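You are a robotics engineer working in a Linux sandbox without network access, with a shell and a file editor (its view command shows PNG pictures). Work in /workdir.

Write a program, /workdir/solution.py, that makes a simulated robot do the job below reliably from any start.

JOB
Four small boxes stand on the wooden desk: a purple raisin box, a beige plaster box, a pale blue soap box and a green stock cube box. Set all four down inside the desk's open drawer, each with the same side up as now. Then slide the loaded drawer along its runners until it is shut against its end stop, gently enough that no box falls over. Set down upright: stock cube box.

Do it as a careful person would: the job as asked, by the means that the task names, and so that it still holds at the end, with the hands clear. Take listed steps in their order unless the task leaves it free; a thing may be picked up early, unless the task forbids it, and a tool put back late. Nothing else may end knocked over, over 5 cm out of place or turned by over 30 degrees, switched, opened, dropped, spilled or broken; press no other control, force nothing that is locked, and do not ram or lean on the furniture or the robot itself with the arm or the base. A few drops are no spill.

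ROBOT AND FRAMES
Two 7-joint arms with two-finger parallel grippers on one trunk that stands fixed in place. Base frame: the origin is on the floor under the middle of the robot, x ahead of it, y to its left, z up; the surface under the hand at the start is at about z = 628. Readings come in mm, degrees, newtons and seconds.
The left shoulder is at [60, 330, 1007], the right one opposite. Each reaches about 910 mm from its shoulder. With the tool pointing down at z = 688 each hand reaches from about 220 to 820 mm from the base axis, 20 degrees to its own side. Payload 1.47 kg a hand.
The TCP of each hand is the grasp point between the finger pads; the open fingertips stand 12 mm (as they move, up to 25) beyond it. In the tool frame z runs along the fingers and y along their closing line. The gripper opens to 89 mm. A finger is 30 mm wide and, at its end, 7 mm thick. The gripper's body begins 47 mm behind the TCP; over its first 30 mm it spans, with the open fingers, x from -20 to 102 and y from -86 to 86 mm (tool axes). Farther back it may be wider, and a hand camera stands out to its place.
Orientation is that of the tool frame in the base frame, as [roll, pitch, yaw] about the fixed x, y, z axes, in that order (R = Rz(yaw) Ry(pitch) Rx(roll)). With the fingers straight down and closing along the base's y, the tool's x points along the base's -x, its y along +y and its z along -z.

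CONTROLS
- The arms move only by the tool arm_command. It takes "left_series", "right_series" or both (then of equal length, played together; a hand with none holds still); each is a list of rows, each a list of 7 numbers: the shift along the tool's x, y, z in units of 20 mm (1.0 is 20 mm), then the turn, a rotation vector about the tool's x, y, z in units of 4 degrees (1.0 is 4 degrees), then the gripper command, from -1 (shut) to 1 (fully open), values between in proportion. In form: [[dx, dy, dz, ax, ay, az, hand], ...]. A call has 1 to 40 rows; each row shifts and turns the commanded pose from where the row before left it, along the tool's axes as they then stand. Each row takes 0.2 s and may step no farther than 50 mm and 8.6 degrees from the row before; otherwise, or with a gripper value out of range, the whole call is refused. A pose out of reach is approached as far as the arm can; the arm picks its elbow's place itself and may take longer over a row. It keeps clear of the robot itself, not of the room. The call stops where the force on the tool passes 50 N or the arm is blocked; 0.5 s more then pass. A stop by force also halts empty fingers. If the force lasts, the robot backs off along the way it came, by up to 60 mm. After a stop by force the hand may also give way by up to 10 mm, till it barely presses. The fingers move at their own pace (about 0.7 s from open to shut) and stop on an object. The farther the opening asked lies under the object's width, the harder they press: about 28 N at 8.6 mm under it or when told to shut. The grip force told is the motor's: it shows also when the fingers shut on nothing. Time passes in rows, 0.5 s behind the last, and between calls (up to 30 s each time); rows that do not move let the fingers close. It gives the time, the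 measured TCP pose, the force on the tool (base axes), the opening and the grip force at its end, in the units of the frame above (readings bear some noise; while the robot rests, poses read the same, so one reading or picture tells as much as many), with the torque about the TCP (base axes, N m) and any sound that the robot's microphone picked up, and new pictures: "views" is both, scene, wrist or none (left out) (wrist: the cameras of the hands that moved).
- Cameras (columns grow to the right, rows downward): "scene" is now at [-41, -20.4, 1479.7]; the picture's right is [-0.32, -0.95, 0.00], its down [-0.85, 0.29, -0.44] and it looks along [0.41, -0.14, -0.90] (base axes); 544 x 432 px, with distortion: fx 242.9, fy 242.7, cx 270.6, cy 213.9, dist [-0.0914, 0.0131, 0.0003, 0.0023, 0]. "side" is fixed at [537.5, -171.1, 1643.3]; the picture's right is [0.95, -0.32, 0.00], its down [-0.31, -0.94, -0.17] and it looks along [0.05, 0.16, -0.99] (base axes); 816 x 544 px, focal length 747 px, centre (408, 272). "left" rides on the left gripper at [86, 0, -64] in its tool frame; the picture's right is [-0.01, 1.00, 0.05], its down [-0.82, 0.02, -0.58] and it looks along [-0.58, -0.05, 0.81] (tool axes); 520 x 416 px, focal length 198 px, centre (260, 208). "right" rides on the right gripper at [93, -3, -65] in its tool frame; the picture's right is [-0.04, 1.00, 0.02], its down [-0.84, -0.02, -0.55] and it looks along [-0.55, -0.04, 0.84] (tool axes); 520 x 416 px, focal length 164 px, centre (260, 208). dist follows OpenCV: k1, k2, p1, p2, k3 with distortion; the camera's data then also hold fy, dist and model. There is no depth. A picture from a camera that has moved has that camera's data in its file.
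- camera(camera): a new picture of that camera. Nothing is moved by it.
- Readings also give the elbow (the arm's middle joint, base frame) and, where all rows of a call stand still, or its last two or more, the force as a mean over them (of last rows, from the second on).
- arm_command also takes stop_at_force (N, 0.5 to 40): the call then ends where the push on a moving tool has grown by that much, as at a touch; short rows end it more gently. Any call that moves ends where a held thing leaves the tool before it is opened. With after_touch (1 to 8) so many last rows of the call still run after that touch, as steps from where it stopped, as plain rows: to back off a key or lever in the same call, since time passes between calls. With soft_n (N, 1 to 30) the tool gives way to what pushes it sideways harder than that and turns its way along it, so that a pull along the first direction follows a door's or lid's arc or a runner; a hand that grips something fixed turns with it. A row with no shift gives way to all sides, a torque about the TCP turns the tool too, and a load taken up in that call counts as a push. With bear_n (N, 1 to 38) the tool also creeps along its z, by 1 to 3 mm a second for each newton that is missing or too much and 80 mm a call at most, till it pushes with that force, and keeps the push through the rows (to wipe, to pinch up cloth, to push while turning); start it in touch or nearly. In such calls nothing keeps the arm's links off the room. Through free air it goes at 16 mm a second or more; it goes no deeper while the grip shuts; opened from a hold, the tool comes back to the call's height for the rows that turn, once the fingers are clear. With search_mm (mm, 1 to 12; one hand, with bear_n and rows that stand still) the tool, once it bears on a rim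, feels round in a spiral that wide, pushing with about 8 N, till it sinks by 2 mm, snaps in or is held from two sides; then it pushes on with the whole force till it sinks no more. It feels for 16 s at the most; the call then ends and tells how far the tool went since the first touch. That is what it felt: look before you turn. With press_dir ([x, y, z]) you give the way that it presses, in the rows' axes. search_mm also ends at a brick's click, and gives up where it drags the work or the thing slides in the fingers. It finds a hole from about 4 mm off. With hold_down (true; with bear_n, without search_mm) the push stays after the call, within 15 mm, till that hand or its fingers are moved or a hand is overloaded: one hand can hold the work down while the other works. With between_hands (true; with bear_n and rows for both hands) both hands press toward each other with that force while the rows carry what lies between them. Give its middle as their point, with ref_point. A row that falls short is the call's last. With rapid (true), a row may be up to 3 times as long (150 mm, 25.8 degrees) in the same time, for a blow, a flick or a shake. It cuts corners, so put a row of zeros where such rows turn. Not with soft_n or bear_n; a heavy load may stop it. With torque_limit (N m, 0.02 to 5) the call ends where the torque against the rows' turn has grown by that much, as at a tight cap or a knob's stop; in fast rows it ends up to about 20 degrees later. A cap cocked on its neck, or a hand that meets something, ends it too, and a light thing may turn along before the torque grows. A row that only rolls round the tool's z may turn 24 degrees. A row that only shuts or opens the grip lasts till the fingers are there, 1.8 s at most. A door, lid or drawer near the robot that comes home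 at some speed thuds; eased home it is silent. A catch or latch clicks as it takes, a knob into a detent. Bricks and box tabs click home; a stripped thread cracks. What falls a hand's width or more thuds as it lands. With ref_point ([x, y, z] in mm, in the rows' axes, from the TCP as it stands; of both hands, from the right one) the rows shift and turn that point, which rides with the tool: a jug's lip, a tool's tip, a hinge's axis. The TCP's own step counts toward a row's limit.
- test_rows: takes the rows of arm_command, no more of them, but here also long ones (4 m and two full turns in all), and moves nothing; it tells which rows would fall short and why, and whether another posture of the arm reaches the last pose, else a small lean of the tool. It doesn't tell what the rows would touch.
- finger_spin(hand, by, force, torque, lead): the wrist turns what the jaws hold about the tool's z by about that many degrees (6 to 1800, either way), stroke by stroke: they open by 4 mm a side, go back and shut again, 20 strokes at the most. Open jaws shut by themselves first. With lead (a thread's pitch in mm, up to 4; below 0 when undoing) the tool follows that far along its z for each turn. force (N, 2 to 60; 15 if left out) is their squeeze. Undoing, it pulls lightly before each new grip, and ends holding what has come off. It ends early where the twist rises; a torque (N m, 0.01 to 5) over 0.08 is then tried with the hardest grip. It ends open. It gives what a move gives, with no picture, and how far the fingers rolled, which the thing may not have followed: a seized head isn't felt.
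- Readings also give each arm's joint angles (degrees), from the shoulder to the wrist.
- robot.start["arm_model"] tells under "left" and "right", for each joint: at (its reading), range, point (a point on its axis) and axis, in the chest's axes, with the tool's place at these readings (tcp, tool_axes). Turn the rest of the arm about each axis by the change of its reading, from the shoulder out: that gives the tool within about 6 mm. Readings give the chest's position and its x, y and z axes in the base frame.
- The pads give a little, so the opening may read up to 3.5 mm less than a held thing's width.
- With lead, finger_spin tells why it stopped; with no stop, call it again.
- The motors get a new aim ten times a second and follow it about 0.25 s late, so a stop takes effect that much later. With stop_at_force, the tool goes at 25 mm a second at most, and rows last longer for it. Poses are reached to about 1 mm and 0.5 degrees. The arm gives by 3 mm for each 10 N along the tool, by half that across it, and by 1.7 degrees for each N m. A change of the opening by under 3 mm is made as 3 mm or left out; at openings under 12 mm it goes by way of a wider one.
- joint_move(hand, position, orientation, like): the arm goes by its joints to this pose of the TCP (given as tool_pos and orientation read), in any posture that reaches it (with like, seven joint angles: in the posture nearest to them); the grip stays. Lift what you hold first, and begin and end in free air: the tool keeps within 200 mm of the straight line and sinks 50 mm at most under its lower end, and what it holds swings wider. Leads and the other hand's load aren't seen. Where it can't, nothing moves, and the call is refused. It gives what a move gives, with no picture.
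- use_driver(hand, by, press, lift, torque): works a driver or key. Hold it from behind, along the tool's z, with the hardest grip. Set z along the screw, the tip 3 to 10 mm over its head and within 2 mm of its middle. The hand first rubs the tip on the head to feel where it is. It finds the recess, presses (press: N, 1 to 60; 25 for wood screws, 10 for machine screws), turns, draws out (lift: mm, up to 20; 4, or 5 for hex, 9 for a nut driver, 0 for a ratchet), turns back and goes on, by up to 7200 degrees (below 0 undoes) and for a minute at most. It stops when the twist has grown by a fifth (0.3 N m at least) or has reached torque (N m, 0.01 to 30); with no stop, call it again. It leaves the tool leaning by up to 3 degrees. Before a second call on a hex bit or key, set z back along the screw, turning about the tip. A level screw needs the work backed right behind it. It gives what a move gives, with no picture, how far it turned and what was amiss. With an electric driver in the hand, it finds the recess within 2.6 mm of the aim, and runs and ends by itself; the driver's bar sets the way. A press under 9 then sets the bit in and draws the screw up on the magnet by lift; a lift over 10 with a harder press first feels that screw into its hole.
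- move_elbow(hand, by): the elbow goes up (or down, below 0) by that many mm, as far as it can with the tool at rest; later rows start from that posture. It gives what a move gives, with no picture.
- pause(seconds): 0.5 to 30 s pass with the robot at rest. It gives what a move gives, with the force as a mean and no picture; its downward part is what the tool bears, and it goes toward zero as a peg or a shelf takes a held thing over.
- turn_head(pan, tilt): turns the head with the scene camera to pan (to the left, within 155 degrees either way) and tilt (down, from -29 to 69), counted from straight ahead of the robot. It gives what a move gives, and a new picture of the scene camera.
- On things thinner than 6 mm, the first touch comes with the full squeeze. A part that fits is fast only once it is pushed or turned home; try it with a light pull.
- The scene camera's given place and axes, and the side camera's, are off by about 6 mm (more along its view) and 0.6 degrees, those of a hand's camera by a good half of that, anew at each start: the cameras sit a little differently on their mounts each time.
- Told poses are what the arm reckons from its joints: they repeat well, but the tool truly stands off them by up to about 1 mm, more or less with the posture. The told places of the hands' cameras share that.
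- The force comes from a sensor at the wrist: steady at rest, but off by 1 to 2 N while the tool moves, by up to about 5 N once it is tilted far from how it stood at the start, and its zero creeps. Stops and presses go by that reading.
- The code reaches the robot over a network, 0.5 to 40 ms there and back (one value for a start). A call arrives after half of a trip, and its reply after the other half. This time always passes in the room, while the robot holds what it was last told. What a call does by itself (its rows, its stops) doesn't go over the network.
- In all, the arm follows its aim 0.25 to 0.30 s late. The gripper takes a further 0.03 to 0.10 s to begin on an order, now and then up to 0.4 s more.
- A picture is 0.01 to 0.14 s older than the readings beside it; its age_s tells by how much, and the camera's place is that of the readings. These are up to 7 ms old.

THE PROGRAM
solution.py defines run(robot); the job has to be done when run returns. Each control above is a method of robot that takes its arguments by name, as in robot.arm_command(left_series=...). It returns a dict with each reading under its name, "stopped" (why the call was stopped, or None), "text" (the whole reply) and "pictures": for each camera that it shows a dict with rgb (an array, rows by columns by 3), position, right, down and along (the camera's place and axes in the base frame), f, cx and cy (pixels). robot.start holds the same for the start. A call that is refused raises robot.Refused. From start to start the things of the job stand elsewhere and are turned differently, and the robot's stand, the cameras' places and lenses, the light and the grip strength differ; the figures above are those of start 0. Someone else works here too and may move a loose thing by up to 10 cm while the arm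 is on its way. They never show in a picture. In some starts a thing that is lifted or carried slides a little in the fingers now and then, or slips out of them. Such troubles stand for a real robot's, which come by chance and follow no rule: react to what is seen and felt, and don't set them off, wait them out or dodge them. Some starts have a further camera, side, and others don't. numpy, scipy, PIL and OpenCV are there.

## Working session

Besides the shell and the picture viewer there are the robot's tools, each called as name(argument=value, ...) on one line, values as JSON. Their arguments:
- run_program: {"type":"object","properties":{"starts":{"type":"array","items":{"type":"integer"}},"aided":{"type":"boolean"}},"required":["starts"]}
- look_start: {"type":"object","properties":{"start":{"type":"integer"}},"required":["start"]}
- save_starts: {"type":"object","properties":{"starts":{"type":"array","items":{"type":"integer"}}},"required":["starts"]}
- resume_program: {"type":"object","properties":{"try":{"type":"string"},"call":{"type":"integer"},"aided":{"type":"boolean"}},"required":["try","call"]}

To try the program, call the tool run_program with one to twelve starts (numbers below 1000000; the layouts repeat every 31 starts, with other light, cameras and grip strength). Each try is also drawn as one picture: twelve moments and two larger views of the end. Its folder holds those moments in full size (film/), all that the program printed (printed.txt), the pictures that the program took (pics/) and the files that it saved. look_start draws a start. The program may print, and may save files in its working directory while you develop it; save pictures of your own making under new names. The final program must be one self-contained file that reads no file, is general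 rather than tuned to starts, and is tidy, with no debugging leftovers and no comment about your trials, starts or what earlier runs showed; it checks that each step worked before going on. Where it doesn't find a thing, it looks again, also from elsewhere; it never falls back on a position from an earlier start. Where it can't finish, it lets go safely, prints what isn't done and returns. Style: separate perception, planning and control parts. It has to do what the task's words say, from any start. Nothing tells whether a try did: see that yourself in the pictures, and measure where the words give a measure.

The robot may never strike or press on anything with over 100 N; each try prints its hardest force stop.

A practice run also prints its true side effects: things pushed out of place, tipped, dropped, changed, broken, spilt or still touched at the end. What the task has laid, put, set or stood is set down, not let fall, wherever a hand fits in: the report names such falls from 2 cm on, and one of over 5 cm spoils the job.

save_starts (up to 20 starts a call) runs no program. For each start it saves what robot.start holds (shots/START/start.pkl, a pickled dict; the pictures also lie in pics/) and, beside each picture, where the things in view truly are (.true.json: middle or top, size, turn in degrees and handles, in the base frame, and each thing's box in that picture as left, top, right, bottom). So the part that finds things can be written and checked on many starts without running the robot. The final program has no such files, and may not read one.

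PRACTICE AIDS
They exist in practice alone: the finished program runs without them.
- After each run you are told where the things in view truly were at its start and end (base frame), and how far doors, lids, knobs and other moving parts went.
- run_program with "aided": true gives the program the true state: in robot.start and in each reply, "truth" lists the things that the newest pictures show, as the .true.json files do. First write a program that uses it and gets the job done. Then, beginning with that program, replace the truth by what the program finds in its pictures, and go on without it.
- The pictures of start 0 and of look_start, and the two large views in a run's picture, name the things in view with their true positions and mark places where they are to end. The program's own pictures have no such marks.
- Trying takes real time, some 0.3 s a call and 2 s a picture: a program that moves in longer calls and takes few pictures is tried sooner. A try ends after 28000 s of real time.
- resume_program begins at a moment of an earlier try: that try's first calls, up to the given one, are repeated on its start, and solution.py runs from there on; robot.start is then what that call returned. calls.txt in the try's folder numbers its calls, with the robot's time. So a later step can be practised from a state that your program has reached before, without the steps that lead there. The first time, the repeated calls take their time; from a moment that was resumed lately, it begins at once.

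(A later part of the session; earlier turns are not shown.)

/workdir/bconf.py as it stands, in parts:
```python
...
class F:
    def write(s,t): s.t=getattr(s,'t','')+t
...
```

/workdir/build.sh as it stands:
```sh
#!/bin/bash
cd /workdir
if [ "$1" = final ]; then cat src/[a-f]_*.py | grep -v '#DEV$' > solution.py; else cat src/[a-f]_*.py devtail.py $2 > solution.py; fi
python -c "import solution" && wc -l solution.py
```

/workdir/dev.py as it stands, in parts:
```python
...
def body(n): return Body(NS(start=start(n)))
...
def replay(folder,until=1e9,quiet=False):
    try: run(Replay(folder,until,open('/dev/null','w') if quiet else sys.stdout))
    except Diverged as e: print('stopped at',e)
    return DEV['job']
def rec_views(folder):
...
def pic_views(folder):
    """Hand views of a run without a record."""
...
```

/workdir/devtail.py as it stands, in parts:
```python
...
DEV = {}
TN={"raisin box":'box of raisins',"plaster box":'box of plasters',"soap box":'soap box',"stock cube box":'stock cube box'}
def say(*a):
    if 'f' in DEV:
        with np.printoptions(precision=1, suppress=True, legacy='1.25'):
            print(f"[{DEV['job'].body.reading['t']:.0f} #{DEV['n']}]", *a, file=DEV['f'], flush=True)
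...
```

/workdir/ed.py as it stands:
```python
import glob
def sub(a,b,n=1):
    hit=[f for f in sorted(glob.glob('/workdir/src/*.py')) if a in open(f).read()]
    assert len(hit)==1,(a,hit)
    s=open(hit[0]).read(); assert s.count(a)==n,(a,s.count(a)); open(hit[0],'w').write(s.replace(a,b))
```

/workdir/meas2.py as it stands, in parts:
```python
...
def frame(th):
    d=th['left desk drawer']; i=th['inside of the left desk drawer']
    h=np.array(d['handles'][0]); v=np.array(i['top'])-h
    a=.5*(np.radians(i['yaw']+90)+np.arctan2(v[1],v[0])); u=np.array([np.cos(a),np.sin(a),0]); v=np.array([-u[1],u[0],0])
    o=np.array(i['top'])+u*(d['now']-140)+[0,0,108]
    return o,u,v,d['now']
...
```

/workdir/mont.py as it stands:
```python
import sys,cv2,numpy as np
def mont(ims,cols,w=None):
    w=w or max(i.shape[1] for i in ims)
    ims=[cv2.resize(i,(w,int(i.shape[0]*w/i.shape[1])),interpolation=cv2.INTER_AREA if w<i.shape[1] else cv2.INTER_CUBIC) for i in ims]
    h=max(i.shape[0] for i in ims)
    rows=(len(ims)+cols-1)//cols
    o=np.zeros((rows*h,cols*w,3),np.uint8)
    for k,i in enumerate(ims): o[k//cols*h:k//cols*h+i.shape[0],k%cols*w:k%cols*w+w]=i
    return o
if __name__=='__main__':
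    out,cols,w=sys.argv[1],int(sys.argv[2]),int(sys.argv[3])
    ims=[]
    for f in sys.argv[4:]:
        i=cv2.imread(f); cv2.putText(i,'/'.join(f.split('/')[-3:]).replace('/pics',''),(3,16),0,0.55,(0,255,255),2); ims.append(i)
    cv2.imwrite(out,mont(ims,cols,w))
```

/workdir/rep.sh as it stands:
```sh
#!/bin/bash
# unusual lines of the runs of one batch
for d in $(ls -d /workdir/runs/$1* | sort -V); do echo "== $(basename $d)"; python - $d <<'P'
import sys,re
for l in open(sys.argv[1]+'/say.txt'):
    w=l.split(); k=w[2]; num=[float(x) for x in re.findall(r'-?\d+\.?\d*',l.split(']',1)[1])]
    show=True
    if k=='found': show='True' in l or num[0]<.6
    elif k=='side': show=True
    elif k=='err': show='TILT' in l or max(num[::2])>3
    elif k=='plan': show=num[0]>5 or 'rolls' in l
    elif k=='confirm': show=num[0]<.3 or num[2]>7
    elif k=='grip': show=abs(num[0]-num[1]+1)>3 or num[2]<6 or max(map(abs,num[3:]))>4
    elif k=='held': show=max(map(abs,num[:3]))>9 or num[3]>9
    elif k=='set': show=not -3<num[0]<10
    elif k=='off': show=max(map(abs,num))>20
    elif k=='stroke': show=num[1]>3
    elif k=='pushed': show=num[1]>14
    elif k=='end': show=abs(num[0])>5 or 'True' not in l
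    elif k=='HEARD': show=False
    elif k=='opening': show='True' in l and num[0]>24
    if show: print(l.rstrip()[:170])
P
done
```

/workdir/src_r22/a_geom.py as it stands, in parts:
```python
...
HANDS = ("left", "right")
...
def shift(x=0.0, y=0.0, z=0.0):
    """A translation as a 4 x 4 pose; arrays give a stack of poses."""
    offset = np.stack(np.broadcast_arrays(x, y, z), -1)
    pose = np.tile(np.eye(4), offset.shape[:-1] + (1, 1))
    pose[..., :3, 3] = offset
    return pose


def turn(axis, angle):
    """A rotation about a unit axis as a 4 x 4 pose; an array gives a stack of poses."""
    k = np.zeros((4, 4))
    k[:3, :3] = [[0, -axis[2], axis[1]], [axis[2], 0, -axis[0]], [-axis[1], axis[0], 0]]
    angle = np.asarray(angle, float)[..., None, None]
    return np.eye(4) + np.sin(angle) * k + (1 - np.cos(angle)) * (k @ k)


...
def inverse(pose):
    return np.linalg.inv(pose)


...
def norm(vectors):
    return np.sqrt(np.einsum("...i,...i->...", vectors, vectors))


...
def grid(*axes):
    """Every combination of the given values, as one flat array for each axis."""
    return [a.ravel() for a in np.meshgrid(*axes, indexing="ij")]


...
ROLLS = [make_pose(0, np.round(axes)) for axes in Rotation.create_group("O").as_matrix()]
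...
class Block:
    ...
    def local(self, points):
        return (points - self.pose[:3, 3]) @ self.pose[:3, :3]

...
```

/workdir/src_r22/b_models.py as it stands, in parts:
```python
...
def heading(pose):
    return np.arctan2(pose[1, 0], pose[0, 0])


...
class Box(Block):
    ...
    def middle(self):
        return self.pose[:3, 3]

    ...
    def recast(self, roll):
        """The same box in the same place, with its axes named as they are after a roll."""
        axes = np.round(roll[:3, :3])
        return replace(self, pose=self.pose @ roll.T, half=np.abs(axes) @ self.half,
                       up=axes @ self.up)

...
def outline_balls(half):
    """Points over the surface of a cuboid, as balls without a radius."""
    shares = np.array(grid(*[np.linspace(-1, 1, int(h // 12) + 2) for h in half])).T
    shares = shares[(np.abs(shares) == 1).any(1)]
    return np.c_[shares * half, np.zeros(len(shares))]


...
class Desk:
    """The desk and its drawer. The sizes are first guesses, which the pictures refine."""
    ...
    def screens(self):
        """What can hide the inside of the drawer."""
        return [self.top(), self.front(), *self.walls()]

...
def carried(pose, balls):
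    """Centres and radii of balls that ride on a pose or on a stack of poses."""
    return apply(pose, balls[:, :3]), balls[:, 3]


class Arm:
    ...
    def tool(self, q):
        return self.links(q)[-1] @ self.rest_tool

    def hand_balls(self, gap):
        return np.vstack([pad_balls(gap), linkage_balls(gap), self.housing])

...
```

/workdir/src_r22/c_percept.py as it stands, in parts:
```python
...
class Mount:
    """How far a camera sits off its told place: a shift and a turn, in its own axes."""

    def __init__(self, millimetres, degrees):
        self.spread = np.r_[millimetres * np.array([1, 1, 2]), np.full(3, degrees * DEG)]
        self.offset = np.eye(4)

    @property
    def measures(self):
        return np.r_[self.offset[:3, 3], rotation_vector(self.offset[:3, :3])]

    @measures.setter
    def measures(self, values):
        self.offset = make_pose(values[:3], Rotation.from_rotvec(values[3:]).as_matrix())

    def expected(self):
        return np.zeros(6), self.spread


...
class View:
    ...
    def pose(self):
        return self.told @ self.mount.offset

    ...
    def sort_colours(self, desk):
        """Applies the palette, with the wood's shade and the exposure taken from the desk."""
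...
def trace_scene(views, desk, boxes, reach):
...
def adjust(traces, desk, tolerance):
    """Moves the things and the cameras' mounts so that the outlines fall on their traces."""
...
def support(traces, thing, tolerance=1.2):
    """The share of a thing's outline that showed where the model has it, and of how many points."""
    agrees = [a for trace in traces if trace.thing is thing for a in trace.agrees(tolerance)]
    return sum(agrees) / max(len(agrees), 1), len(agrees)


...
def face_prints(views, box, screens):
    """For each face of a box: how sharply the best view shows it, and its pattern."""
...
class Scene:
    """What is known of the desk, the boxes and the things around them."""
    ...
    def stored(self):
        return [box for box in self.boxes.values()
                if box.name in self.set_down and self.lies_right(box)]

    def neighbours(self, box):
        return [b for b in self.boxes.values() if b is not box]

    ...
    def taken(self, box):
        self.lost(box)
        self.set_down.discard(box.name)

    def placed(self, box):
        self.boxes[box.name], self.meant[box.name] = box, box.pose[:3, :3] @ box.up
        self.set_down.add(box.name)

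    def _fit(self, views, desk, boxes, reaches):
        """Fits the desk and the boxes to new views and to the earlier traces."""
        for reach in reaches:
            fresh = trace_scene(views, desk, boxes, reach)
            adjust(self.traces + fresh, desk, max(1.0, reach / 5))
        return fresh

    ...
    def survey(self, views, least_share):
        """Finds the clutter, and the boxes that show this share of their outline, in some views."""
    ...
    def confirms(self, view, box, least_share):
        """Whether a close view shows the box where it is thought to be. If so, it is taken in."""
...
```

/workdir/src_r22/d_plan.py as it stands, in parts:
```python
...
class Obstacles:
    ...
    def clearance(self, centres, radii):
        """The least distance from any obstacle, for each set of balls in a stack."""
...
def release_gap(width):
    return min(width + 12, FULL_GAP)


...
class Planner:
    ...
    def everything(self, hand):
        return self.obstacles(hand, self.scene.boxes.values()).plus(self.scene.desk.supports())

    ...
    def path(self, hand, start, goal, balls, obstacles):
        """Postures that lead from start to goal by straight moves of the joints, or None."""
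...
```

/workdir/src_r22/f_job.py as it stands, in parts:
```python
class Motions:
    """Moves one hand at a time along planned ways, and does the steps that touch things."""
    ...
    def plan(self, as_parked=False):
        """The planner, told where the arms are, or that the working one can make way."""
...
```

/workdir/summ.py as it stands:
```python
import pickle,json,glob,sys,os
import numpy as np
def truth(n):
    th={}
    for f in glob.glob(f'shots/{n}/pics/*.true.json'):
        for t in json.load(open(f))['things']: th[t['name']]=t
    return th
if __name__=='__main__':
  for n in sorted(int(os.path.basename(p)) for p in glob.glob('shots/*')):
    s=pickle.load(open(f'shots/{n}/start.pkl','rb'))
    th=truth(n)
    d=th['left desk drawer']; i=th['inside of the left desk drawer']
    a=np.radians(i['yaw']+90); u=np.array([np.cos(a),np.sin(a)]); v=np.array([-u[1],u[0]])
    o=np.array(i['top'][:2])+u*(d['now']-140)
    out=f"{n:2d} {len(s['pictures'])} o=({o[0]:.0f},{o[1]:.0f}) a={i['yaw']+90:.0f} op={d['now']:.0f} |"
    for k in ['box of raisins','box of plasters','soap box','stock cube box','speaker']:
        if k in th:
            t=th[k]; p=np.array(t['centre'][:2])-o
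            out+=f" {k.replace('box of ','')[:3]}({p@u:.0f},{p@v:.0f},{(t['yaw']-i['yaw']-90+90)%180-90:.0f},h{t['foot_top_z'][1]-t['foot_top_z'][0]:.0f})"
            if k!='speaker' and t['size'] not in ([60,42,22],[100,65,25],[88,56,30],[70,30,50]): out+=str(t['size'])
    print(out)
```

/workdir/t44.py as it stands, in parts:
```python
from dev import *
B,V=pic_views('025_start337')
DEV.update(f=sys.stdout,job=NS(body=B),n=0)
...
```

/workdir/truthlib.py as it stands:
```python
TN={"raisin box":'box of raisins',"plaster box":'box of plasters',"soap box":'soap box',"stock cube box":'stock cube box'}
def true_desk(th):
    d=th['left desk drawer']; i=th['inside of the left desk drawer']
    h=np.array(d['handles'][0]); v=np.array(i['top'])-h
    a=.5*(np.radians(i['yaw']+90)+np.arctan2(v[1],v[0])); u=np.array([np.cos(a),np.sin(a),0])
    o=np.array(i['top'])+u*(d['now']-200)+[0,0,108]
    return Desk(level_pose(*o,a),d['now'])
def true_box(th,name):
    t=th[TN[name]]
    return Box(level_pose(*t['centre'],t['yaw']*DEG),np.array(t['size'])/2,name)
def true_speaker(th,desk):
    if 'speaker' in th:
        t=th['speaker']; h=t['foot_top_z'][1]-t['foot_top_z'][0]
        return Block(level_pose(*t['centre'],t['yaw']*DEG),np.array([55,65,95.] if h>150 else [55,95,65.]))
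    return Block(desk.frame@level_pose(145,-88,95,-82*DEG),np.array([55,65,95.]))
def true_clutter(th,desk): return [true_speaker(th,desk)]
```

```bash
cd /workdir && cat > t45.py <<'E'
from dev import *
def lean(sc,views,box,reaches=(8,6,4,3)):
    twin=replace(box,askew=True); others=sc.neighbours(box); desk=replace(sc.desk); ms={v.mount:v.mount.offset for v in views}
    for reach in reaches:
        fresh=[t for t in trace_scene(views,sc.desk,others+[twin],reach) if t.thing is twin]
        adjust([t for t in sc.traces if not isinstance(t.thing,Box)]+fresh,sc.desk,max(1,reach/5))
    flat=[t for t in trace_scene(views,sc.desk,others+[box],3) if t.thing is box]
    return '%s %2.0f z%+.0f %.2f/%.2f'%(box.name[:3],np.degrees(np.arccos(min(twin.pose[2,2],1))),twin.middle[2]-box.middle[2],support(fresh,twin)[0],support(flat,box)[0])
if len(sys.argv)==1:
    B,V=pic_views('025_start337')
    t=true_desk(truth(337%31)); sc=Scene(); sc.desk=Desk(t.frame,t.opening); ks=sorted(V)[1:4]
    sc.survey([V[k] for k in ks],.7); d=sc.desk
    sc.survey([V[k] for k in (36,40,45,48,52,55)],.7)
    for a,g,e in ((59,65,80),(85,91,106),(113,119,132),(139,145,158)):
        b=min(sc.boxes.values(),key=lambda b:norm(b.middle-V[g].tool[:3,3]))
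        load=inverse(V[g].tool)@b.pose; T=V[e].tool@load
        if e==158: T=shift(20)@T; DEV.update(f=sys.stdout,job=NS(body=B),n=0)
        p=replace(b); p.measures=np.r_[T[:2,3],d.frame[2,3]+d.floor,heading(T),0,0,b.half]; sc.taken(b); sc.placed(p); print(sc.confirms(V[e],p,.7),lean(sc,[V[e]],p))
    W=[V[k] for k in (162,165,168)]; sc.survey(W,.7); print([lean(sc,W,b) for b in sc.boxes.values()])
else:
    s0,c0=Scene.survey,Scene.confirms
    def sv(self,views,ls):
        s0(self,views,ls)
        if len(self.stored())==4: O.append(' || '+' | '.join(lean(self,views,b) for b in self.stored()))
    def cf(self,view,box,ls):
        r=c0(self,view,box,ls)
        if r and box in self.stored(): O.append(lean(self,[view],box)+' | ')
        return r
    Scene.survey,Scene.confirms=sv,cf
    for f in sys.argv[1:]:
        O=[]; replay(f,quiet=True); print(f[9:],''.join(O),flush=True)
E
python t45.py | cut -c1-200; export SRC=src_r22; (python t45.py 022_start168 022_start171 022_start173 022_start175 > v/s0.txt & python t45.py 022_start176 022_start181 022_start183 022_start185 > v/s1.txt; wait); cat v/s0.txt v/s1.txt | grep -v "^Look\|^All"
```

```text
True soa  1 z-1 0.96/0.96
True sto 10 z-4 1.00/0.93
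True rai  3 z+2 1.00/1.00
[0 #0] confirm plaster box 0.89 65 7.6
False pla  6 z+14 0.88/0.37
['soa  2 z-0 0.97/0.97', 'sto  2 z-0 0.90/0.92', 'rai  4 z-1 0.94/0.93', 'pla 19 z+10 0.92/0.73']
168 pla  1 z-1 0.90/0.89 | soa  1 z-2 1.00/1.00 | sto  1 z-2 1.00/0.98 | rai  2 z+1 0.97/0.99 |  || pla  2 z+0 0.85/0.82 | soa  1 z-0 0.95/0.95 | sto  1 z+1 0.91/0.89 | rai  1 z-0 0.97/0.94
stopped at 124
171 rai  1 z-1 1.00/1.00 | pla  1 z-1 1.00/0.99 | sto  1 z-4 0.99/0.99 | 
173 pla  1 z-0 0.96/0.96 | soa 10 z-5 1.00/0.86 | sto  7 z+1 1.00/1.00 | rai  6 z+1 1.00/0.48 |  || pla  2 z-0 0.93/0.93 | soa  4 z+1 0.92/0.90 | sto  2 z-0 0.97/0.96 | rai  3 z+2 0.99/0.99
stopped at 95
175 rai  9 z+3 1.00/1.00 | soa  2 z-0 1.00/1.00 | 
stopped at 127
176 sto  1 z-3 0.96/0.97 | rai  4 z+2 1.00/1.00 | soa  1 z+1 1.00/1.00 | 
181 rai  2 z-1 0.93/0.95 | sto  2 z-0 0.96/0.99 | soa  1 z-1 1.00/1.00 | pla  1 z-1 0.93/0.93 |  || rai  2 z+1 0.92/0.95 | sto  1 z+0 1.00/1.00 | soa  2 z+1 0.95/0.95 | pla  1 z+0 0.83/0.83
183 pla  0 z-1 0.99/0.99 | soa  1 z-1 1.00/1.00 | sto  1 z-6 0.99/1.00 | rai  1 z-2 0.97/0.89 |  || pla  1 z+0 0.99/0.99 | soa  1 z-0 0.93/0.93 | sto  2 z-0 0.80/0.78 | rai  9 z-2 0.96/0.92
stopped at 67
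185 rai  1 z+1 0.98/1.00 | sto  1 z-2 1.00/1.00 | 
```

```bash
cd /workdir && cat > /tmp/e.py <<'E'
import sys; sys.path.insert(0,'/workdir')
from ed import sub
sub('''    """Points over the surface of a cuboid, as balls without a radius."""
    shares = np.array(grid(*[np.linspace(-1, 1, int(h // 12) + 2) for h in half])).T
    shares = shares[(np.abs(shares) == 1).any(1)]
    return np.c_[shares * half, np.zeros(len(shares))]
''','''    """Points over a cuboid's surface, and a row of balls round its foot that no corner can enter."""
    coarse, fine = ([np.linspace(-1, 1, int(2 * h // step) + 2) for h in half] for step in (24, 8))
    surface, foot = np.transpose(grid(*coarse)), np.transpose(grid(*fine[:2], [-1]))
    surface, foot = surface[np.abs(surface).max(1) == 1], foot[np.abs(foot[:, :2]).max(1) == 1]
    return np.c_[np.vstack([surface, foot]) * half, np.repeat([0, 2.5], [len(surface), len(foot)])]
''')
sub('''        self.boxes = {box.name: box for box in stayed + found}
''','''        if self.prints:
            leaning = self._leaning(views, stayed + found)
            stayed, found = ([leaning.get(box, box) for box in part] for part in (stayed, found))
        self.boxes = {box.name: box for box in stayed + found}
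''')
sub('''    def _oddness(self, box):
''','''    def _leaning(self, views, boxes):
        """For those boxes that fit clearly better when propped up on something, that fit."""
        level = trace_scene(views, self.desk, boxes, 3)
        twins = [replace(box, askew=True) for box in boxes]
        propped = self._fit(views, self.desk, twins, (8, 6, 4, 3))
        say('lean', *['%s %+.0f %.2f/%.2f' % (b.name[:3], t.middle[2] - b.middle[2], support(propped, t)[0], support(level, b)[0]) for b, t in zip(boxes, twins) if t.middle[2] > b.middle[2] + 3])  #DEV
        return {box: twin for box, twin in zip(boxes, twins) if twin.middle[2] > box.middle[2] + 5
                and support(propped, twin)[0] > max(support(level, box)[0] + 0.08, 0.75)}

    def _oddness(self, box):
''')
E
python /tmp/e.py; sed -i "s/    elif k=='side': show=True/    elif k=='side': show='box [0. 0. 1.]' not in l\n    elif k=='lean': show=len(w)>3\n    elif k in('desk','drag'): show=k=='desk' and num[0]<1.8/" rep.sh; cat bench.py bsum.py
```

```text
from dev import *
def cases(sel=None):
    for f in sorted(glob.glob('v/bench/*.pkl')):
        k=f.split('start')[1][:-4]
        if sel and k not in sel: continue
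        st,out,th=pickle.load(open(f,'rb')); yield k,st,[(c,r['pictures'][c],r) for c,r in out],th
    for n in LOGS:
        k=f'L{n}'
        if sel and k not in sel: continue
        L=pickle.load(open(LOGS[n],'rb')); st=dict(L[0][3]); st['pictures']={l[1]:l[2] for l in L if l[0]=='start'}
        yield k,st,[(c,p,r) for tag,c,p,r,th in L if c in HANDS and tag!='start'][:3],truth(n)
def views_of(st,shots,tint=lambda p:p):
    st=dict(st,pictures={c:tint(p) for c,p in st['pictures'].items()})
    B=Body(NS(start=st)); V=[]
    for c,p,r in shots: B.reading.update(r); V.append(B.view(c,tint(p)))
    return B,V
def report(sc,th):
    o=[]; bad=False
    for n in TN:
        t=true_box(th,n); b=sc.boxes.get(n)
        e=99 if b is None else cdist(b.at(CORNERS),t.at(CORNERS)).min(1).max()
        s=support(sc.traces,b)[0] if b else 0
        bad|=e>5; o.append(f'{n[:3]} {e:4.1f}/{s:.2f}')
    sp=true_speaker(th,true_desk(th)); d=sc.desk
    T=d.to_base(lattice((0,400),(-60,270),20,4)); ins=sp.distance(T)<0
    cov=np.any([c.distance(T)<0 for c in sc.clutter],0) if sc.clutter else np.zeros_like(ins)
    false=(cov&(sp.distance(T)>15)).sum()*16; miss=(ins&~cov).sum()*16
    bad|=false>2500 or miss>900
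    return bad,' '.join(o)+f' clutter {len(sc.clutter)} false {false} miss {miss} desk {np.abs(derr(d,true_desk(th))).max():.1f}'
def tinter(seed):
    if not seed: return lambda p:p
    r=np.random.default_rng(seed); w=r.uniform(-.16,.16); g=np.exp(np.array([w*.6,0,-w])+r.normal(size=3)*.025)*np.exp(r.uniform(-.35,.2)); bl=r.uniform(.1,.7)
    def f(p):
        im=cv2.GaussianBlur(np.float32(p['rgb']),(0,0),bl)*g+r.normal(size=np.shape(p['rgb']))*2
        return dict(p,rgb=np.clip(im,0,255).astype(np.uint8))
    f.g=g
    return f
if __name__=='__main__':
    seeds=[int(x) for x in sys.argv[1].split(',')]; sel=sys.argv[2:]; nb=n=0
    for k,st,shots,th in cases(sel):
        for seed in seeds:
            tint=tinter(seed and seed*1000+int(k.strip('L'))); B,V=views_of(st,shots,tint); sc=Scene(); t0=time.time()
            t=true_desk(th); r=np.random.default_rng(seed); sc.desk=Desk(t.frame@level_pose(*r.normal(size=3)*(4,4,5),r.normal()*.01),t.opening)
            sc.survey(V,.74); bad,o=report(sc,th); nb+=bad; n+=1
            print(f'{k:4s} {seed} {"BAD" if bad else "   "} {o} {time.time()-t0:.0f}s',np.round(getattr(tint,'g',0),2).tolist(),flush=True)
    print('bad',nb,'of',n)
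import sys,re,numpy as np
for f in sys.argv[1:]:
    a=np.array([[list(map(float,x)) for x in re.findall(r'([\d.]+)/([\d.]+)',l)] for l in open(f) if '/' in l])
    e=a[...,0]; s=a[...,1]; ok=e<9
    print(f,len(a),'err mean %.2f p95 %.1f'%(e[ok].mean(),np.percentile(e[ok],95)),'support',np.percentile(s[ok],[0,2,10,50]).round(2),'lost',(~ok).sum())
    for l in open(f):
        if 'BAD' in l: print(l.rstrip())
```

```bash
cd /workdir && cat blater.py; ls runs/*/rec.pkl | wc -l; python t43.py | grep -a "lean\|side pla"; (python tsim.py 0 0 > v/s0.txt 2>&1 & python tsim.py 1 0 > v/s1.txt 2>&1; wait); cat v/s0.txt v/s1.txt | grep -c .; grep -h "FAIL\|NO\|Error\|DESK\| r[4-6] " v/s0.txt v/s1.txt | cut -c1-260
```

```text
from bench import *
half=int(sys.argv[1]); sel=sys.argv[2:]
for i,f in enumerate(sorted(glob.glob('runs/0*/rec.pkl'))):
    f=f.split('/')[1]
    if sel and not any(s in f for s in sel) or not sel and i%2!=half: continue
    L=open(f'runs/{f}/say.txt').read().split('\n')
    ends=sorted({int(l.split()[1][1:-1]) for l in L if ' found ' in l})[1:4]
    if not ends or '136' in f: continue
    B,vs=rec_views(f); vs=(v for v in vs if v.camera in HANDS); V=list(itertools.islice(vs,3))
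    t=true_desk(V[-1].th); sc=Scene(); sc.desk=Desk(t.frame,t.opening); DEV.pop('f',0); sc.survey(V,.7); W=[]
    for v in vs:
        W=(W+[v])[-6:] if B.tool(v.camera)[2,3]>t.frame[2,3]+20 and B.gap(v.camera)>87 and (not W or v.n-W[-1].n<8) else [v]
        if v.n in ends:
            W=[w for w in W if all(norm(np.subtract(w.th[n]['centre'],v.th[n]['centre']))<3 for n in TN.values())] 
            sc.boxes={}; sc.set_down=set(); t0=time.time()
            if sel: DEV.update(f=sys.stdout,job=NS(body=NS(reading={'t':0})),n=v.n)
            sc.survey(W,.74); o=f'{f} #{v.n} {len(W)}v {time.time()-t0:.0f}s '
            for n in TN:
                x=v.th[TN[n]]; b=sc.boxes.get(n) or next((d for d in sc.doubtful if d.name==n),None)
                o+=f"| {n[:3]} {'in' if sc.desk.local(np.array(x['centre']))[2]<0 else 'on'} t{x['tilt']:.0f} "+(f"e{norm(b.middle-x['centre']):.0f} s{support(sc.traces,b)[0]:.2f} {'A'*b.askew} up{np.degrees(np.arccos(b.pose[2,:3]@b.up)):.0f} " if b else 'NONE ')
            print(o,flush=True)
        if v.n>=ends[-1]: break
71
[0 #0] lean pla +4 0.79/0.80
[0 #0] side plaster box [ 0.  0. -1.] [([0, 0, -1], -0.02), ([0, 0, -1], 0.0), ([0, 0, 1], -0.08), ([0, 0, 1], -0.22)]
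31
8 8 pla r c0 t14 r11 | soa r c1 t21 r11 | DRAG rai | rai r c0 t14 r10 | DRAG sto | sto r c1 t21 r6 | r u0 c1.7 t42 p0 23s
12 12 rai l c0 t0 r23 | soa l c0 t7 r18 | sto l c2 t36 r5 | pla l c3 t45 r12 | l u0 c2.2 t42 p0 28s
14 14 rai l c0 t0 r5 | sto l c0 t14 r11 | soa l c1 t28 r5 | DRAG pla | pla l c3 t45 r6 | l u0 c1.6 t42 p0 29s
30 30 rai r c0 t0 r7 | sto r c0 t14 r12 | soa r c1 t14 r10 | DRAG pla | pla r c2 t21 r6 | r u0 c2.0 t42 p0 31s
```

```bash
cd /workdir && python - <<'E'
import re
from ed import sub
s=open('src/c_percept.py').read()
a=s.index('    def _leaning('); b=s.index('    def _oddness(')
s=s[:a]+'''    def _leaning(self, views, boxes):
        """For those boxes that fit clearly better with one side propped up, that fit."""
        level = trace_scene(views, self.desk, boxes, 3)
        to_beat, fits = [max(support(level, box)[0] + 0.08, 0.75) for box in boxes], {}
        for side in (X, -X, Y, -Y):
            twins = [box.propped(side, 18) for box in boxes]
            traces = self._fit(views, self.desk, twins, (8, 5, 3))
            for i, (box, twin) in enumerate(zip(boxes, twins)):
                share = support(traces, twin)[0]
                if twin.middle[2] > box.middle[2] + 3 and share > support(level, box)[0]: say('lean', box.name[:3], '%+.0f %.2f/%.2f' % (twin.middle[2] - box.middle[2], share, support(level, box)[0]))  #DEV
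                if share > to_beat[i] and twin.middle[2] > box.middle[2] + 5:
                    to_beat[i], fits[box] = share, twin
        return fits

'''+s[b:]
open('src/c_percept.py','w').write(s)
sub('''    @property
    def measures(self):
        """The middle of its foot''','''    def propped(self, side, height):
        """The box as it would lie with one side, given in its own axes, raised by this much."""
        edge = shift(*-(side + Z) * self.half)
        tilt = turn(np.cross(side, Z), np.arctan2(height, 2 * abs(side @ self.half)))
        return replace(self, pose=self.pose @ edge @ tilt @ inverse(edge), askew=True)

    @property
    def measures(self):
        """The middle of its foot''')
E
python t43.py | grep -a "lean\|side pla"; cat > blean.py <<'E'
from bench import *
half=int(sys.argv[1])
for i,f in enumerate(sorted(glob.glob('runs/0*/rec.pkl'))):
    f=f.split('/')[1]
    if i%2!=half or f[:3] not in ('011','018','022'): continue
    L=open(f'runs/{f}/say.txt').read().split('\n')
    ends=[int(l.split()[1][1:-1]) for l in L if l.count('/')==4 and ' err ' in l][-1:]
    B,vs=rec_views(f); vs=(v for v in vs if v.camera in HANDS); V=list(itertools.islice(vs,3))
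    t=true_desk(V[-1].th); sc=Scene(); sc.desk=Desk(t.frame,t.opening); DEV.pop('f',0); sc.survey(V,.7); W=[]
    for v in vs:
        W=(W+[v])[-3:]
        if v.n in ends: break
    bx=[true_box(v.th,n) for n in TN]
    for v in W: v.sort_colours(sc.desk)
    sc._fit(W,sc.desk,bx,(4,3))
    for b in bx: b.pose=shift(*np.random.normal(size=2),0)@b.pose
    DEV.update(f=sys.stdout,job=NS(body=NS(reading={'t':0})),n=f); t0=time.time(); r=sc._leaning(W,bx)
    if r or i%16<2: print(f,[b.name for b in r],'%.1fs'%(time.time()-t0),flush=True)
E
(python blean.py 0 > v/s0.txt 2>&1 & python blean.py 1 > v/s1.txt 2>&1; wait); cat v/s0.txt v/s1.txt
```

```text
[0 #0] lean pla +4 0.79/0.77
[0 #0] lean pla +10 0.89/0.77
[0 #0] side plaster box [ 0.  0. -1.] [([0, 0, -1], -0.02), ([0, 0, -1], 0.0), ([0, 0, 1], -0.07), ([0, 0, 1], -0.22)]
011_start141 [] 5.4s
018_start159 [] 4.2s
[0 #018_start165] lean rai +6 0.78/0.78
022_start173 [] 3.4s
[0 #011_start136] lean sto +5 0.92/0.91
011_start143 [] 3.9s
[0 #018_start160] lean sto +5 0.89/0.88
018_start160 [] 5.2s
[0 #018_start166] lean rai +3 0.98/0.76
[0 #018_start166] lean rai +3 0.85/0.77
022_start175 [] 4.4s
[0 #022_start181] lean rai +3 0.84/0.69
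```

```bash
cd /workdir && python - <<'E'
from ed import sub
sub('''        level = trace_scene(views, self.desk, boxes, 3)
''','''        level = self._fit(views, self.desk, boxes, (4, 3))
''')
E
cat > t46.py <<'E'
exec(open('t43.py').read().split("real=")[0])
b=sc.boxes['plaster box']; print(b.askew,d.local(b.middle),np.degrees(b.measures[3:6]),2*b.half)
first,pr=sc.prints['plaster box']; M=[]
f=lambda p:cv2.cvtColor(cv2.resize(np.uint8((p*50+128).clip(0,255)),(150,150)),cv2.COLOR_GRAY2BGR)
M+=[f(p) for s,p in pr]; print([round(s,2) for s,p in pr])
for r in ROLLS:
    if r[2,2]>.5 and abs(r[0,0])>.5:
        q=face_prints(W,b.recast(r),sc.neighbours(b)+d.screens()); M+=[f(p) for s,p in q]; print([(round(float(s),2),round(float((p*o).mean()),2)) for (s,p),(_,o) in zip(q,pr)])
cv2.imwrite('v/a.png',mont(M,6))
E
python t46.py | tail -12 | cut -c1-200
```

```text
[0 #0] found soap box False 0.97 174 [-85.  135.9 -91.4] [88.5 56.3 29.9] 0
[0 #0] found stock cube box False 0.89 161 [-106.9 -136.2  -81.6] [70.  29.8 49.5] 0
[0 #0] found plaster box False 0.81 141 [-68.   -7.  -93.8] [103.6  62.9  25.1] 0
[0 #0] lean pla +10 0.90/0.80
[0 #0] side raisin box [0. 0. 1.] [([0, 0, -1], 0.0), ([0, 0, -1], 0.0), ([0, 0, 1], 0.21), ([0, 0, 1], -0.03)]
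[0 #0] side plaster box [0. 0. 1.] [([0, 0, -1], 0.0), ([0, 0, -1], -0.01), ([0, 0, 1], -0.06), ([0, 0, 1], 0.2)]
[0 #0] side soap box [0. 0. 1.] [([0, 0, -1], -0.01), ([0, 0, -1], -0.01), ([0, 0, 1], -0.19), ([0, 0, 1], 0.17)]
[0 #0] side stock cube box [0. 0. 1.] [([0, 0, -1], -0.04), ([0, 0, -1], -0.04), ([0, 0, 1], 0.06), ([0, 0, 1], 0.22)]
True [-64.8  -3.7 -83.8] [-57.2  -0.5 -19.7] [100.6  65.4  25. ]
[np.float64(0.02), 0.0, np.float64(0.21), 0.0, 0.0, np.float64(0.78)]
[(0.0, 0.0), (0.0, 0.0), (0.0, 0.0), (0.06, 0.0), (0.0, 0.0), (0.31, 0.12)]
[(0.0, 0.0), (0.0, 0.0), (0.06, 0.69), (0.0, 0.0), (0.0, 0.0), (0.31, 0.92)]
```

View /workdir/v/a.png

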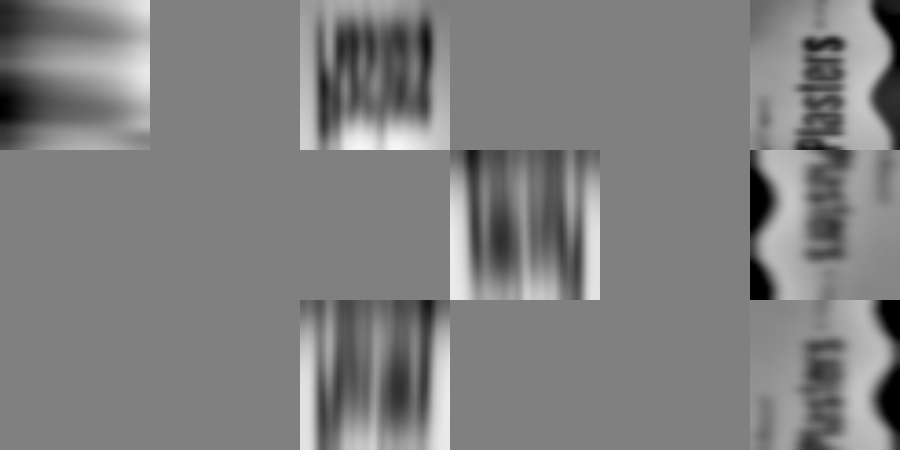

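```bash
cd /workdir && python - <<'E'
from ed import sub
sub("support(level, box)[0] + 0.08, 0.75)","support(level, box)[0] + 0.04, 0.75)")
sub("twin.middle[2] > box.middle[2] + 5:","twin.middle[2] > box.middle[2] + 6:")
E
cat > devlean.py <<'E'

_carry0 = Motions._carry
def _carry1(self, grasp, places):
    stored = [b for b in self.scene.stored() if b.half[2] < 16]
    if DEV.get('leaned') or not stored or len(self.scene.stored()) < 2 or grasp.box.half[2] > 20: return _carry0(self, grasp, places)
    arm, best = self.body.arms[grasp.hand], None
    obstacles = self.plan().everything(grasp.hand)
    for place in places:
        for b in stored:
            way = (b.middle - place.box.middle) * (1, 1, 0); way /= norm(way)
            for d in np.arange(0, 120, 1.0):
                move = shift(*way * d)
                if Obstacles([b]).clearance(*carried((move @ shift(z=8) @ place.box.pose)[None], outline_balls(place.box.half)))[0] < -8:
                    up = shift(z=2 * b.half[2] - 12) @ move
                    if obstacles.clearance(*carried((up @ place.reach.tool)[None], arm.hand_balls(release_gap(grasp.width))))[0] > 3 and (best is None or d < best[0]): best = d, place, move, up
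                    break
    if best is None: return _carry0(self, grasp, places)
    d, place, move, up = best; DEV['leaned'] = True; say('LEANING', grasp.box.name, d)
    place.box.pose = move @ place.box.pose; r = place.reach
    r.tool, r.above, r.standoff = up @ r.tool, move @ r.above, move @ r.standoff
    return _carry0(self, grasp, [place])
Motions._carry = _carry1
E
./build.sh dev devlean.py
```

```text
2564 solution.py
```

run_program(starts=[337,326,313,315], aided=true)

```text
start 337: the program ran to its end; ended at 450 s after 223 calls; force stops 0; side effects: none; picture: runs/027_start337/film.png
truly, at the start (base frame, mm): box of raisins middle [847.0, 199.0, 742.0], turned 31.0 degrees; inside of the left desk drawer top [573.0, -40.0, 623.0], turned -84.0 degrees; box of plasters middle [816.0, 34.0, 743.0], turned 101.0 degrees; soap box middle [681.0, 22.0, 746.0], turned 90.0 degrees; stock cube box middle [692.0, 141.0, 756.0], turned 103.0 degrees; left desk drawer middle [564.0, -41.0, 638.0], slid to 210.2 (shut 0.0, open 300.0); storage box lid middle [773.0, -302.0, 887.0], turned -84.0 degrees; speaker middle [738.0, -105.0, 796.0], turned -85.0 degrees; storage box middle [773.0, -302.0, 806.0], turned -84.0 degrees
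truly, at the end (base frame, mm): box of raisins middle [750.0, -59.0, 634.0], turned 6.0 degrees; box of plasters middle [717.0, -156.0, 635.0], turned 142.0 degrees; soap box middle [713.0, 101.0, 638.0], turned -144.0 degrees; stock cube box middle [690.0, 19.0, 648.0], turned -174.0 degrees; left desk drawer middle [773.0, -18.0, 638.0], slid to -0.0 (shut 0.0, open 300.0)
truly, parts that move: left desk drawer slides from 0 (shut) to 300 (open) mm: 210.2 at the start, -0 to 210.2 on the way, -0 at the end; right desk drawer slides from 0 (shut) to 300 (open) mm: -0 at the start, -0 to -0 on the way, -0 at the end
Looking again, as the plaster box does not show where it was expected.
All four boxes are in the shut drawer.

start 326: the program ran to its end; ended at 530 s after 264 calls; force stops 0; side effects: none; picture: runs/027_start326/film.png
truly, at the start (base frame, mm): box of raisins middle [675.0, 184.0, 743.0], turned -35.0 degrees; inside of the left desk drawer top [609.0, -58.0, 624.0], turned -89.0 degrees; box of plasters middle [723.0, 45.0, 744.0], turned -139.0 degrees; soap box middle [703.0, -64.0, 747.0], turned 1.0 degrees; stock cube box middle [844.0, 40.0, 757.0], turned -119.0 degrees; left desk drawer middle [601.0, -58.0, 638.0], slid to 228.5 (shut 0.0, open 300.0); storage box lid middle [800.0, -338.0, 888.0], turned -89.0 degrees; speaker middle [787.0, -143.0, 827.0], turned -81.0 degrees; storage box middle [800.0, -338.0, 807.0], turned -89.0 degrees
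truly, at the end (base frame, mm): box of raisins middle [772.0, 84.0, 635.0], turned -89.0 degrees; box of plasters middle [789.0, -25.0, 636.0], turned -135.0 degrees; soap box middle [768.0, -176.0, 639.0], turned 90.0 degrees; stock cube box middle [838.0, -158.0, 649.0], turned -90.0 degrees; left desk drawer middle [830.0, -56.0, 638.0], slid to -0.0 (shut 0.0, open 300.0)
truly, parts that move: left desk drawer slides from 0 (shut) to 300 (open) mm: 228.5 at the start, -0 to 228.5 on the way, -0 at the end; right desk drawer slides from 0 (shut) to 300 (open) mm: -0 at the start, -0 to -0 on the way, -0 at the end
Looking again, as the soap box does not show where it was expected.
Looking again, as the soap box does not show where it was expected.
Looking again, as the soap box does not show where it was expected.
Looking again, as the soap box does not show where it was expected.
All four boxes are in the shut drawer.

start 313: the program ran to its end; ended at 292 s after 146 calls; force stops 0; side effects: none; picture: runs/027_start313/film.png
truly, at the start (base frame, mm): box of raisins middle [578.0, -454.0, 758.0], turned 114.0 degrees; inside of the left desk drawer top [475.0, -692.0, 639.0], turned -85.0 degrees; box of plasters middle [763.0, -591.0, 759.0], turned -38.0 degrees; soap box middle [570.0, -608.0, 762.0], turned 57.0 degrees; stock cube box middle [734.0, -447.0, 772.0], turned -117.0 degrees; left desk drawer middle [466.0, -693.0, 654.0], slid to 229.1 (shut 0.0, open 300.0); living room door lever middle [642.0, 283.0, 1028.0], turned to -0.0 degrees (shut 0.0, open 40.0); speaker middle [654.0, -765.0, 842.0], turned -83.0 degrees
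truly, at the end (base frame, mm): box of raisins middle [650.0, -827.0, 650.0], turned 96.0 degrees; box of plasters middle [610.0, -569.0, 651.0], turned -175.0 degrees; soap box middle [666.0, -727.0, 654.0], turned -144.0 degrees; stock cube box middle [606.0, -664.0, 664.0], turned 5.0 degrees; left desk drawer middle [694.0, -671.0, 654.0], slid to -0.0 (shut 0.0, open 300.0); living room door middle [591.0, 557.0, 1006.0], turned to 95.0 degrees (shut 0.0, open 100.0); living room door lever middle [642.0, 283.0, 1028.0], turned to -0.0 degrees (shut 0.0, open 40.0)
truly, parts that move: left desk drawer slides from 0 (shut) to 300 (open) mm: 229.1 at the start, -0 to 229.1 on the way, -0 at the end; living room door lever turns from 0 (shut) to 40 (open) degrees: -0 at the start, -0 to -0 on the way, -0 at the end; living room door turns from 0 (shut) to 100 (open) degrees: 95 at the start, 95 to 95 on the way, 95 at the end; right desk drawer slides from 0 (shut) to 300 (open) mm: -0 at the start, -0 to -0 on the way, -0 at the end
All four boxes are in the shut drawer.

start 315: the program ran to its end; ended at 332 s after 166 calls; force stops 0; side effects: none; picture: runs/027_start315/film.png
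truly, at the start (base frame, mm): box of raisins middle [662.0, -69.0, 758.0], turned 25.0 degrees; inside of the left desk drawer top [683.0, -393.0, 639.0], turned -48.0 degrees; box of plasters middle [693.0, -213.0, 760.0], turned -140.0 degrees; soap box middle [765.0, -287.0, 762.0], turned 41.0 degrees; stock cube box middle [839.0, -145.0, 772.0], turned 66.0 degrees; left desk drawer middle [677.0, -399.0, 654.0], slid to 266.6 (shut 0.0, open 300.0)
truly, at the end (base frame, mm): box of raisins middle [850.0, -323.0, 650.0], turned 41.0 degrees; box of plasters middle [856.0, -210.0, 652.0], turned -138.0 degrees; soap box middle [949.0, -293.0, 654.0], turned 42.0 degrees; stock cube box middle [784.0, -148.0, 664.0], turned 132.0 degrees; left desk drawer middle [875.0, -220.0, 654.0], slid to -0.0 (shut 0.0, open 300.0); living room door lever middle [265.0, 516.0, 1028.0], turned to -0.0 degrees (shut 0.0, open 40.0)
truly, parts that move: left desk drawer slides from 0 (shut) to 300 (open) mm: 266.6 at the start, -0 to 266.6 on the way, -0 at the end; living room door lever turns from 0 (shut) to 40 (open) degrees: -0 at the start, -0 to -0 on the way, -0 at the end; right desk drawer slides from 0 (shut) to 300 (open) mm: -0 at the start, -0 to -0 on the way, -0 at the end
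All four boxes are in the shut drawer.
```

```bash
cd /workdir && ./rep.sh 027; grep -A60 LEANING runs/027_start326/say.txt | grep "plan\|confirm\|held\| set\|grip" | cut -c1-120
```

```text
== 027_start313
[0 #0] desk 1.04 0.59 37 [1010.6 -349.3  740.    -1.5    1.4]
[0 #0] desk 1.25 0.99 71 [ 509.6 -687.2  742.5    0.1  -36.7]
[0 #0] desk 0.89 0.0 71 [1060.   290.   740.     0.7  100. ]
[184 #100] LEANING plaster box 88.0
[198 #106] set 29.0 [0.  0.4 2.5] 64.4
[232 #127] lean soa +3 0.95/0.90
== 027_start315
[18 #11] found raisin box False 0.43 140 [132.9 260.3  20.9] [60.4 22.1 41.8] 0
[18 #11] found raisin box False 0.36 144 [139.6 251.6  30. ] [41.9 22.2 60. ] 0
[130 #66] LEANING soap box 22.0
[145 #72] set 12.9 [ 0.2  0.2 -0.1] 56.0
[150 #77]   err soa 11.6/0 TILT16
[211 #113] lean rai +4 0.94/0.89
[211 #113] lean soa +12 0.89/0.56
[211 #113] lean rai +6 0.92/0.89
[211 #113] lean soa +11 0.91/0.56
[211 #113] lean soa +12 0.91/0.56
[211 #113] lean soa +11 0.91/0.56
[211 #113]   err pla 1.5/0 rai 0.7/1 soa 1.0/-2 TILT16 sto 0.9/-0
[223 #117]   err soa 1.0/-1 TILT16
[232 #122]   err soa 0.9/-1 TILT16
[273 #147] lean rai +9 0.83/0.83
== 027_start326
[117 #68] LEANING soap box 30.0
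[134 #73] set 11.4 [0.5 0.  0.1] 56.0
[139 #78] confirm soap box 0.72 57 13.1
[139 #78]   err soa 14.5/-4 TILT31
[139 #78] TROUBLE the soap box does not show where it was expected
[164 #99] found soap box False -0.9 62 [492.6 309.6  15. ] [88. 56. 30.] 0
[164 #99] found soap box False 0.11 301 [ 122.  -112.3   28.3] [89.3 30.2 56.8] 0
[164 #99] found soap box False -0.8 50 [552.3 297.3  44. ] [56. 30. 88.] 0
[164 #99] found soap box False 0.36 354 [-109.3  -52.5  -81.9] [86.3 30.2 53.9] 0
[164 #99] found soap box False 0.17 325 [-105.5  -41.1  -64.1] [56.1 30.2 88.6] 0
[164 #99] found soap box True 0.8 345 [-108.5  -54.9  -80.8] [55.5 87.3 29.7] 31
[164 #99]   err sto 0.3/-0 rai 0.8/0 pla 0.9/-0 soa 0.7/90 TILT31
[198 #108] confirm soap box 1.0 58 15.3
[198 #108]   err soa 0.7/90 TILT31
[198 #108] TROUBLE the soap box does not show where it was expected
[221 #129] found soap box False 0.58 389 [-109.5  -53.4  -92.8] [87.9 59.4 30.5] 0
[221 #129] found soap box False -0.78 98 [327.9 309.2  15. ] [88.  55.9 30. ] 0
[221 #129] found soap box False -0.8 104 [305.9 296.5  27.8] [88.1 29.9 55.6] 0
[221 #129] found soap box False -0.55 67 [303.  296.6  44.2] [55.8 30.  88.5] 0
[221 #129] found soap box False 0.59 387 [-109.6  -53.4  -92.7] [87.8 59.3 30.5] 0
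[221 #129] found soap box False 0.36 378 [-110.9  -54.8  -80.4] [85.2 31.2 55.6] 0
[221 #129] found soap box False 0.27 370 [-121.4  -42.7  -65.6] [57.5 29.6 85.7] 0
[221 #129] found soap box True 0.75 382 [-110.   -54.3  -80.5] [87.  55.7 29.7] 32
[221 #129]   err sto 0.7/-1 rai 0.8/-0 pla 0.7/-0 soa 0.5/-0 TILT31
[247 #132] confirm soap box 1.0 58 13.8
[247 #132]   err soa 0.5/-0 TILT31
[247 #132] TROUBLE the soap box does not show where it was expected
[276 #154] found soap box False 0.59 330 [-109.6  -53.5  -92.7] [87.3 59.4 30.3] 0
[276 #154] found soap box False -0.78 55 [375.3 309.2  15. ] [88.4 56.  30. ] 0
[276 #154] found soap box False 0.17 305 [107.2 -87.5  28.1] [90.9 30.1 56.1] 0
[276 #154] found soap box False -0.56 25 [362.4 296.1  44. ] [56. 30. 88.] 0
[276 #154] found soap box False 0.59 330 [-109.6  -53.5  -92.7] [87.4 59.4 30.4] 0
[276 #154] found soap box False 0.39 311 [-111.3  -54.8  -79.9] [85.  30.9 56.1] 0
[276 #154] found soap box False 0.22 296 [-114.3  -42.1  -65.4] [56.1 29.7 85.5] 0
[276 #154] found soap box True 0.78 326 [-110.3  -54.2  -80.2] [55.8 86.8 29.7] 32
[276 #154] side soap box [-0.  0.  1.] [([0, 0, 1], 0.03), ([0, 0, 1], 0.52), ([0, 0, -1], -0.08), ([0, 0, -1], -0.17)]
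[276 #154]   err sto 1.1/-1 rai 0.7/-0 pla 0.5/-0 soa 0.7/90 TILT31
[304 #157] confirm soap box 1.0 57 13.9
[304 #157]   err soa 0.7/90 TILT31
[304 #157] TROUBLE the soap box does not show where it was expected
[331 #179] found soap box False 0.59 329 [-109.5  -53.5  -92.4] [87.6 59.4 30.4] 0
[331 #179] found soap box False -0.79 48 [370.  309.1  15. ] [88.3 56.  30. ] 0
[331 #179] found soap box False 0.21 306 [106.5 -87.3  28.1] [90.8 30.1 56.2] 0
[331 #179] found soap box False 0.19 295 [ 91.  -76.3  44.2] [56.1 29.9 88.3] 0
[331 #179] found soap box False 0.39 311 [-111.   -54.8  -79.8] [85.3 30.9 56. ] 0
[331 #179] found soap box False 0.22 295 [-113.9  -42.3  -65.4] [56.  29.7 85.1] 0
[331 #179] found soap box True 0.77 322 [-110.2  -54.3  -80.3] [87.  55.7 29.6] 31
[331 #179]   err sto 1.3/-1 rai 0.7/-0 pla 0.4/-0 soa 0.5/-0 TILT31
[360 #182] confirm soap box 1.0 58 13.1
[360 #182]   err soa 0.5/-0 TILT31
[369 #187]   err soa 0.5/-0 TILT31
== 027_start337
[223 #117] LEANING plaster box 17.0
[239 #122] set 10.4 [-0.1 -1.1 -0.9] 64.4
[245 #127]   err pla 11.0/-1 TILT22
[258 #138] lean pla +10 0.68/0.52
[258 #138] lean pla +12 0.68/0.51
[258 #138] lean pla +13 0.63/0.51
[258 #138] lean pla +13 0.85/0.51
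[258 #138]   err sto 1.6/1 soa 1.2/0 rai 1.5/-1 pla 2.8/1 TILT22
[274 #145] confirm plaster box 0.83 65 37.2
[274 #145]   err pla 2.8/1 TILT22
[274 #145] TROUBLE the plaster box does not show where it was expected
[303 #169] found plaster box False 0.54 351 [ -80.2 -109.5  -94.2] [104.1  68.3  25. ] 0
[303 #169] found plaster box False 0.51 352 [ -80.8 -108.6  -93.8] [104.5  67.   25.4] 0
[303 #169] found plaster box False 0.28 356 [ -78.6 -107.1  -74.2] [97.6 25.3 65.2] 0
[303 #169] found plaster box False 0.11 389 [ -79.1 -101.7  -56.6] [ 64.9  25.  100.4] 0
[303 #169] found plaster box True 0.75 363 [ -78.6 -109.2  -83.3] [100.5  65.4  24.9] 22
[303 #169]   err sto 1.4/1 soa 1.2/1 rai 1.2/-1 pla 1.3/1 TILT22
[303 #169] plan plaster box right cost 5.2 tilt 25 gap 89
[328 #172]   err pla 1.1/1 TILT22
[336 #177]   err pla 1.1/0 TILT22
[379 #201] lean pla +4 0.83/0.80
[400 #202] no path right
[400 #202] no path right
[400 #202] no path right
[127 #71]   held [0.2 0.5 0.8] 0
[134 #73] set 11.4 [0.5 0.  0.1] 56.0
[139 #78] confirm soap box 0.72 57 13.1
[164 #99] plan soap box right cost 3.8 tilt 32 gap 88 
[198 #108] confirm soap box 1.0 58 15.3
[221 #129] plan soap box right cost 3.2 tilt 33 gap 88 
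[247 #132] confirm soap box 1.0 58 13.8
[276 #154] plan soap box right cost 3.2 tilt 33 gap 88 
[304 #157] confirm soap box 1.0 57 13.9
[331 #179] plan soap box right cost 3.2 tilt 32 gap 88 
[360 #182] confirm soap box 1.0 58 13.1
```

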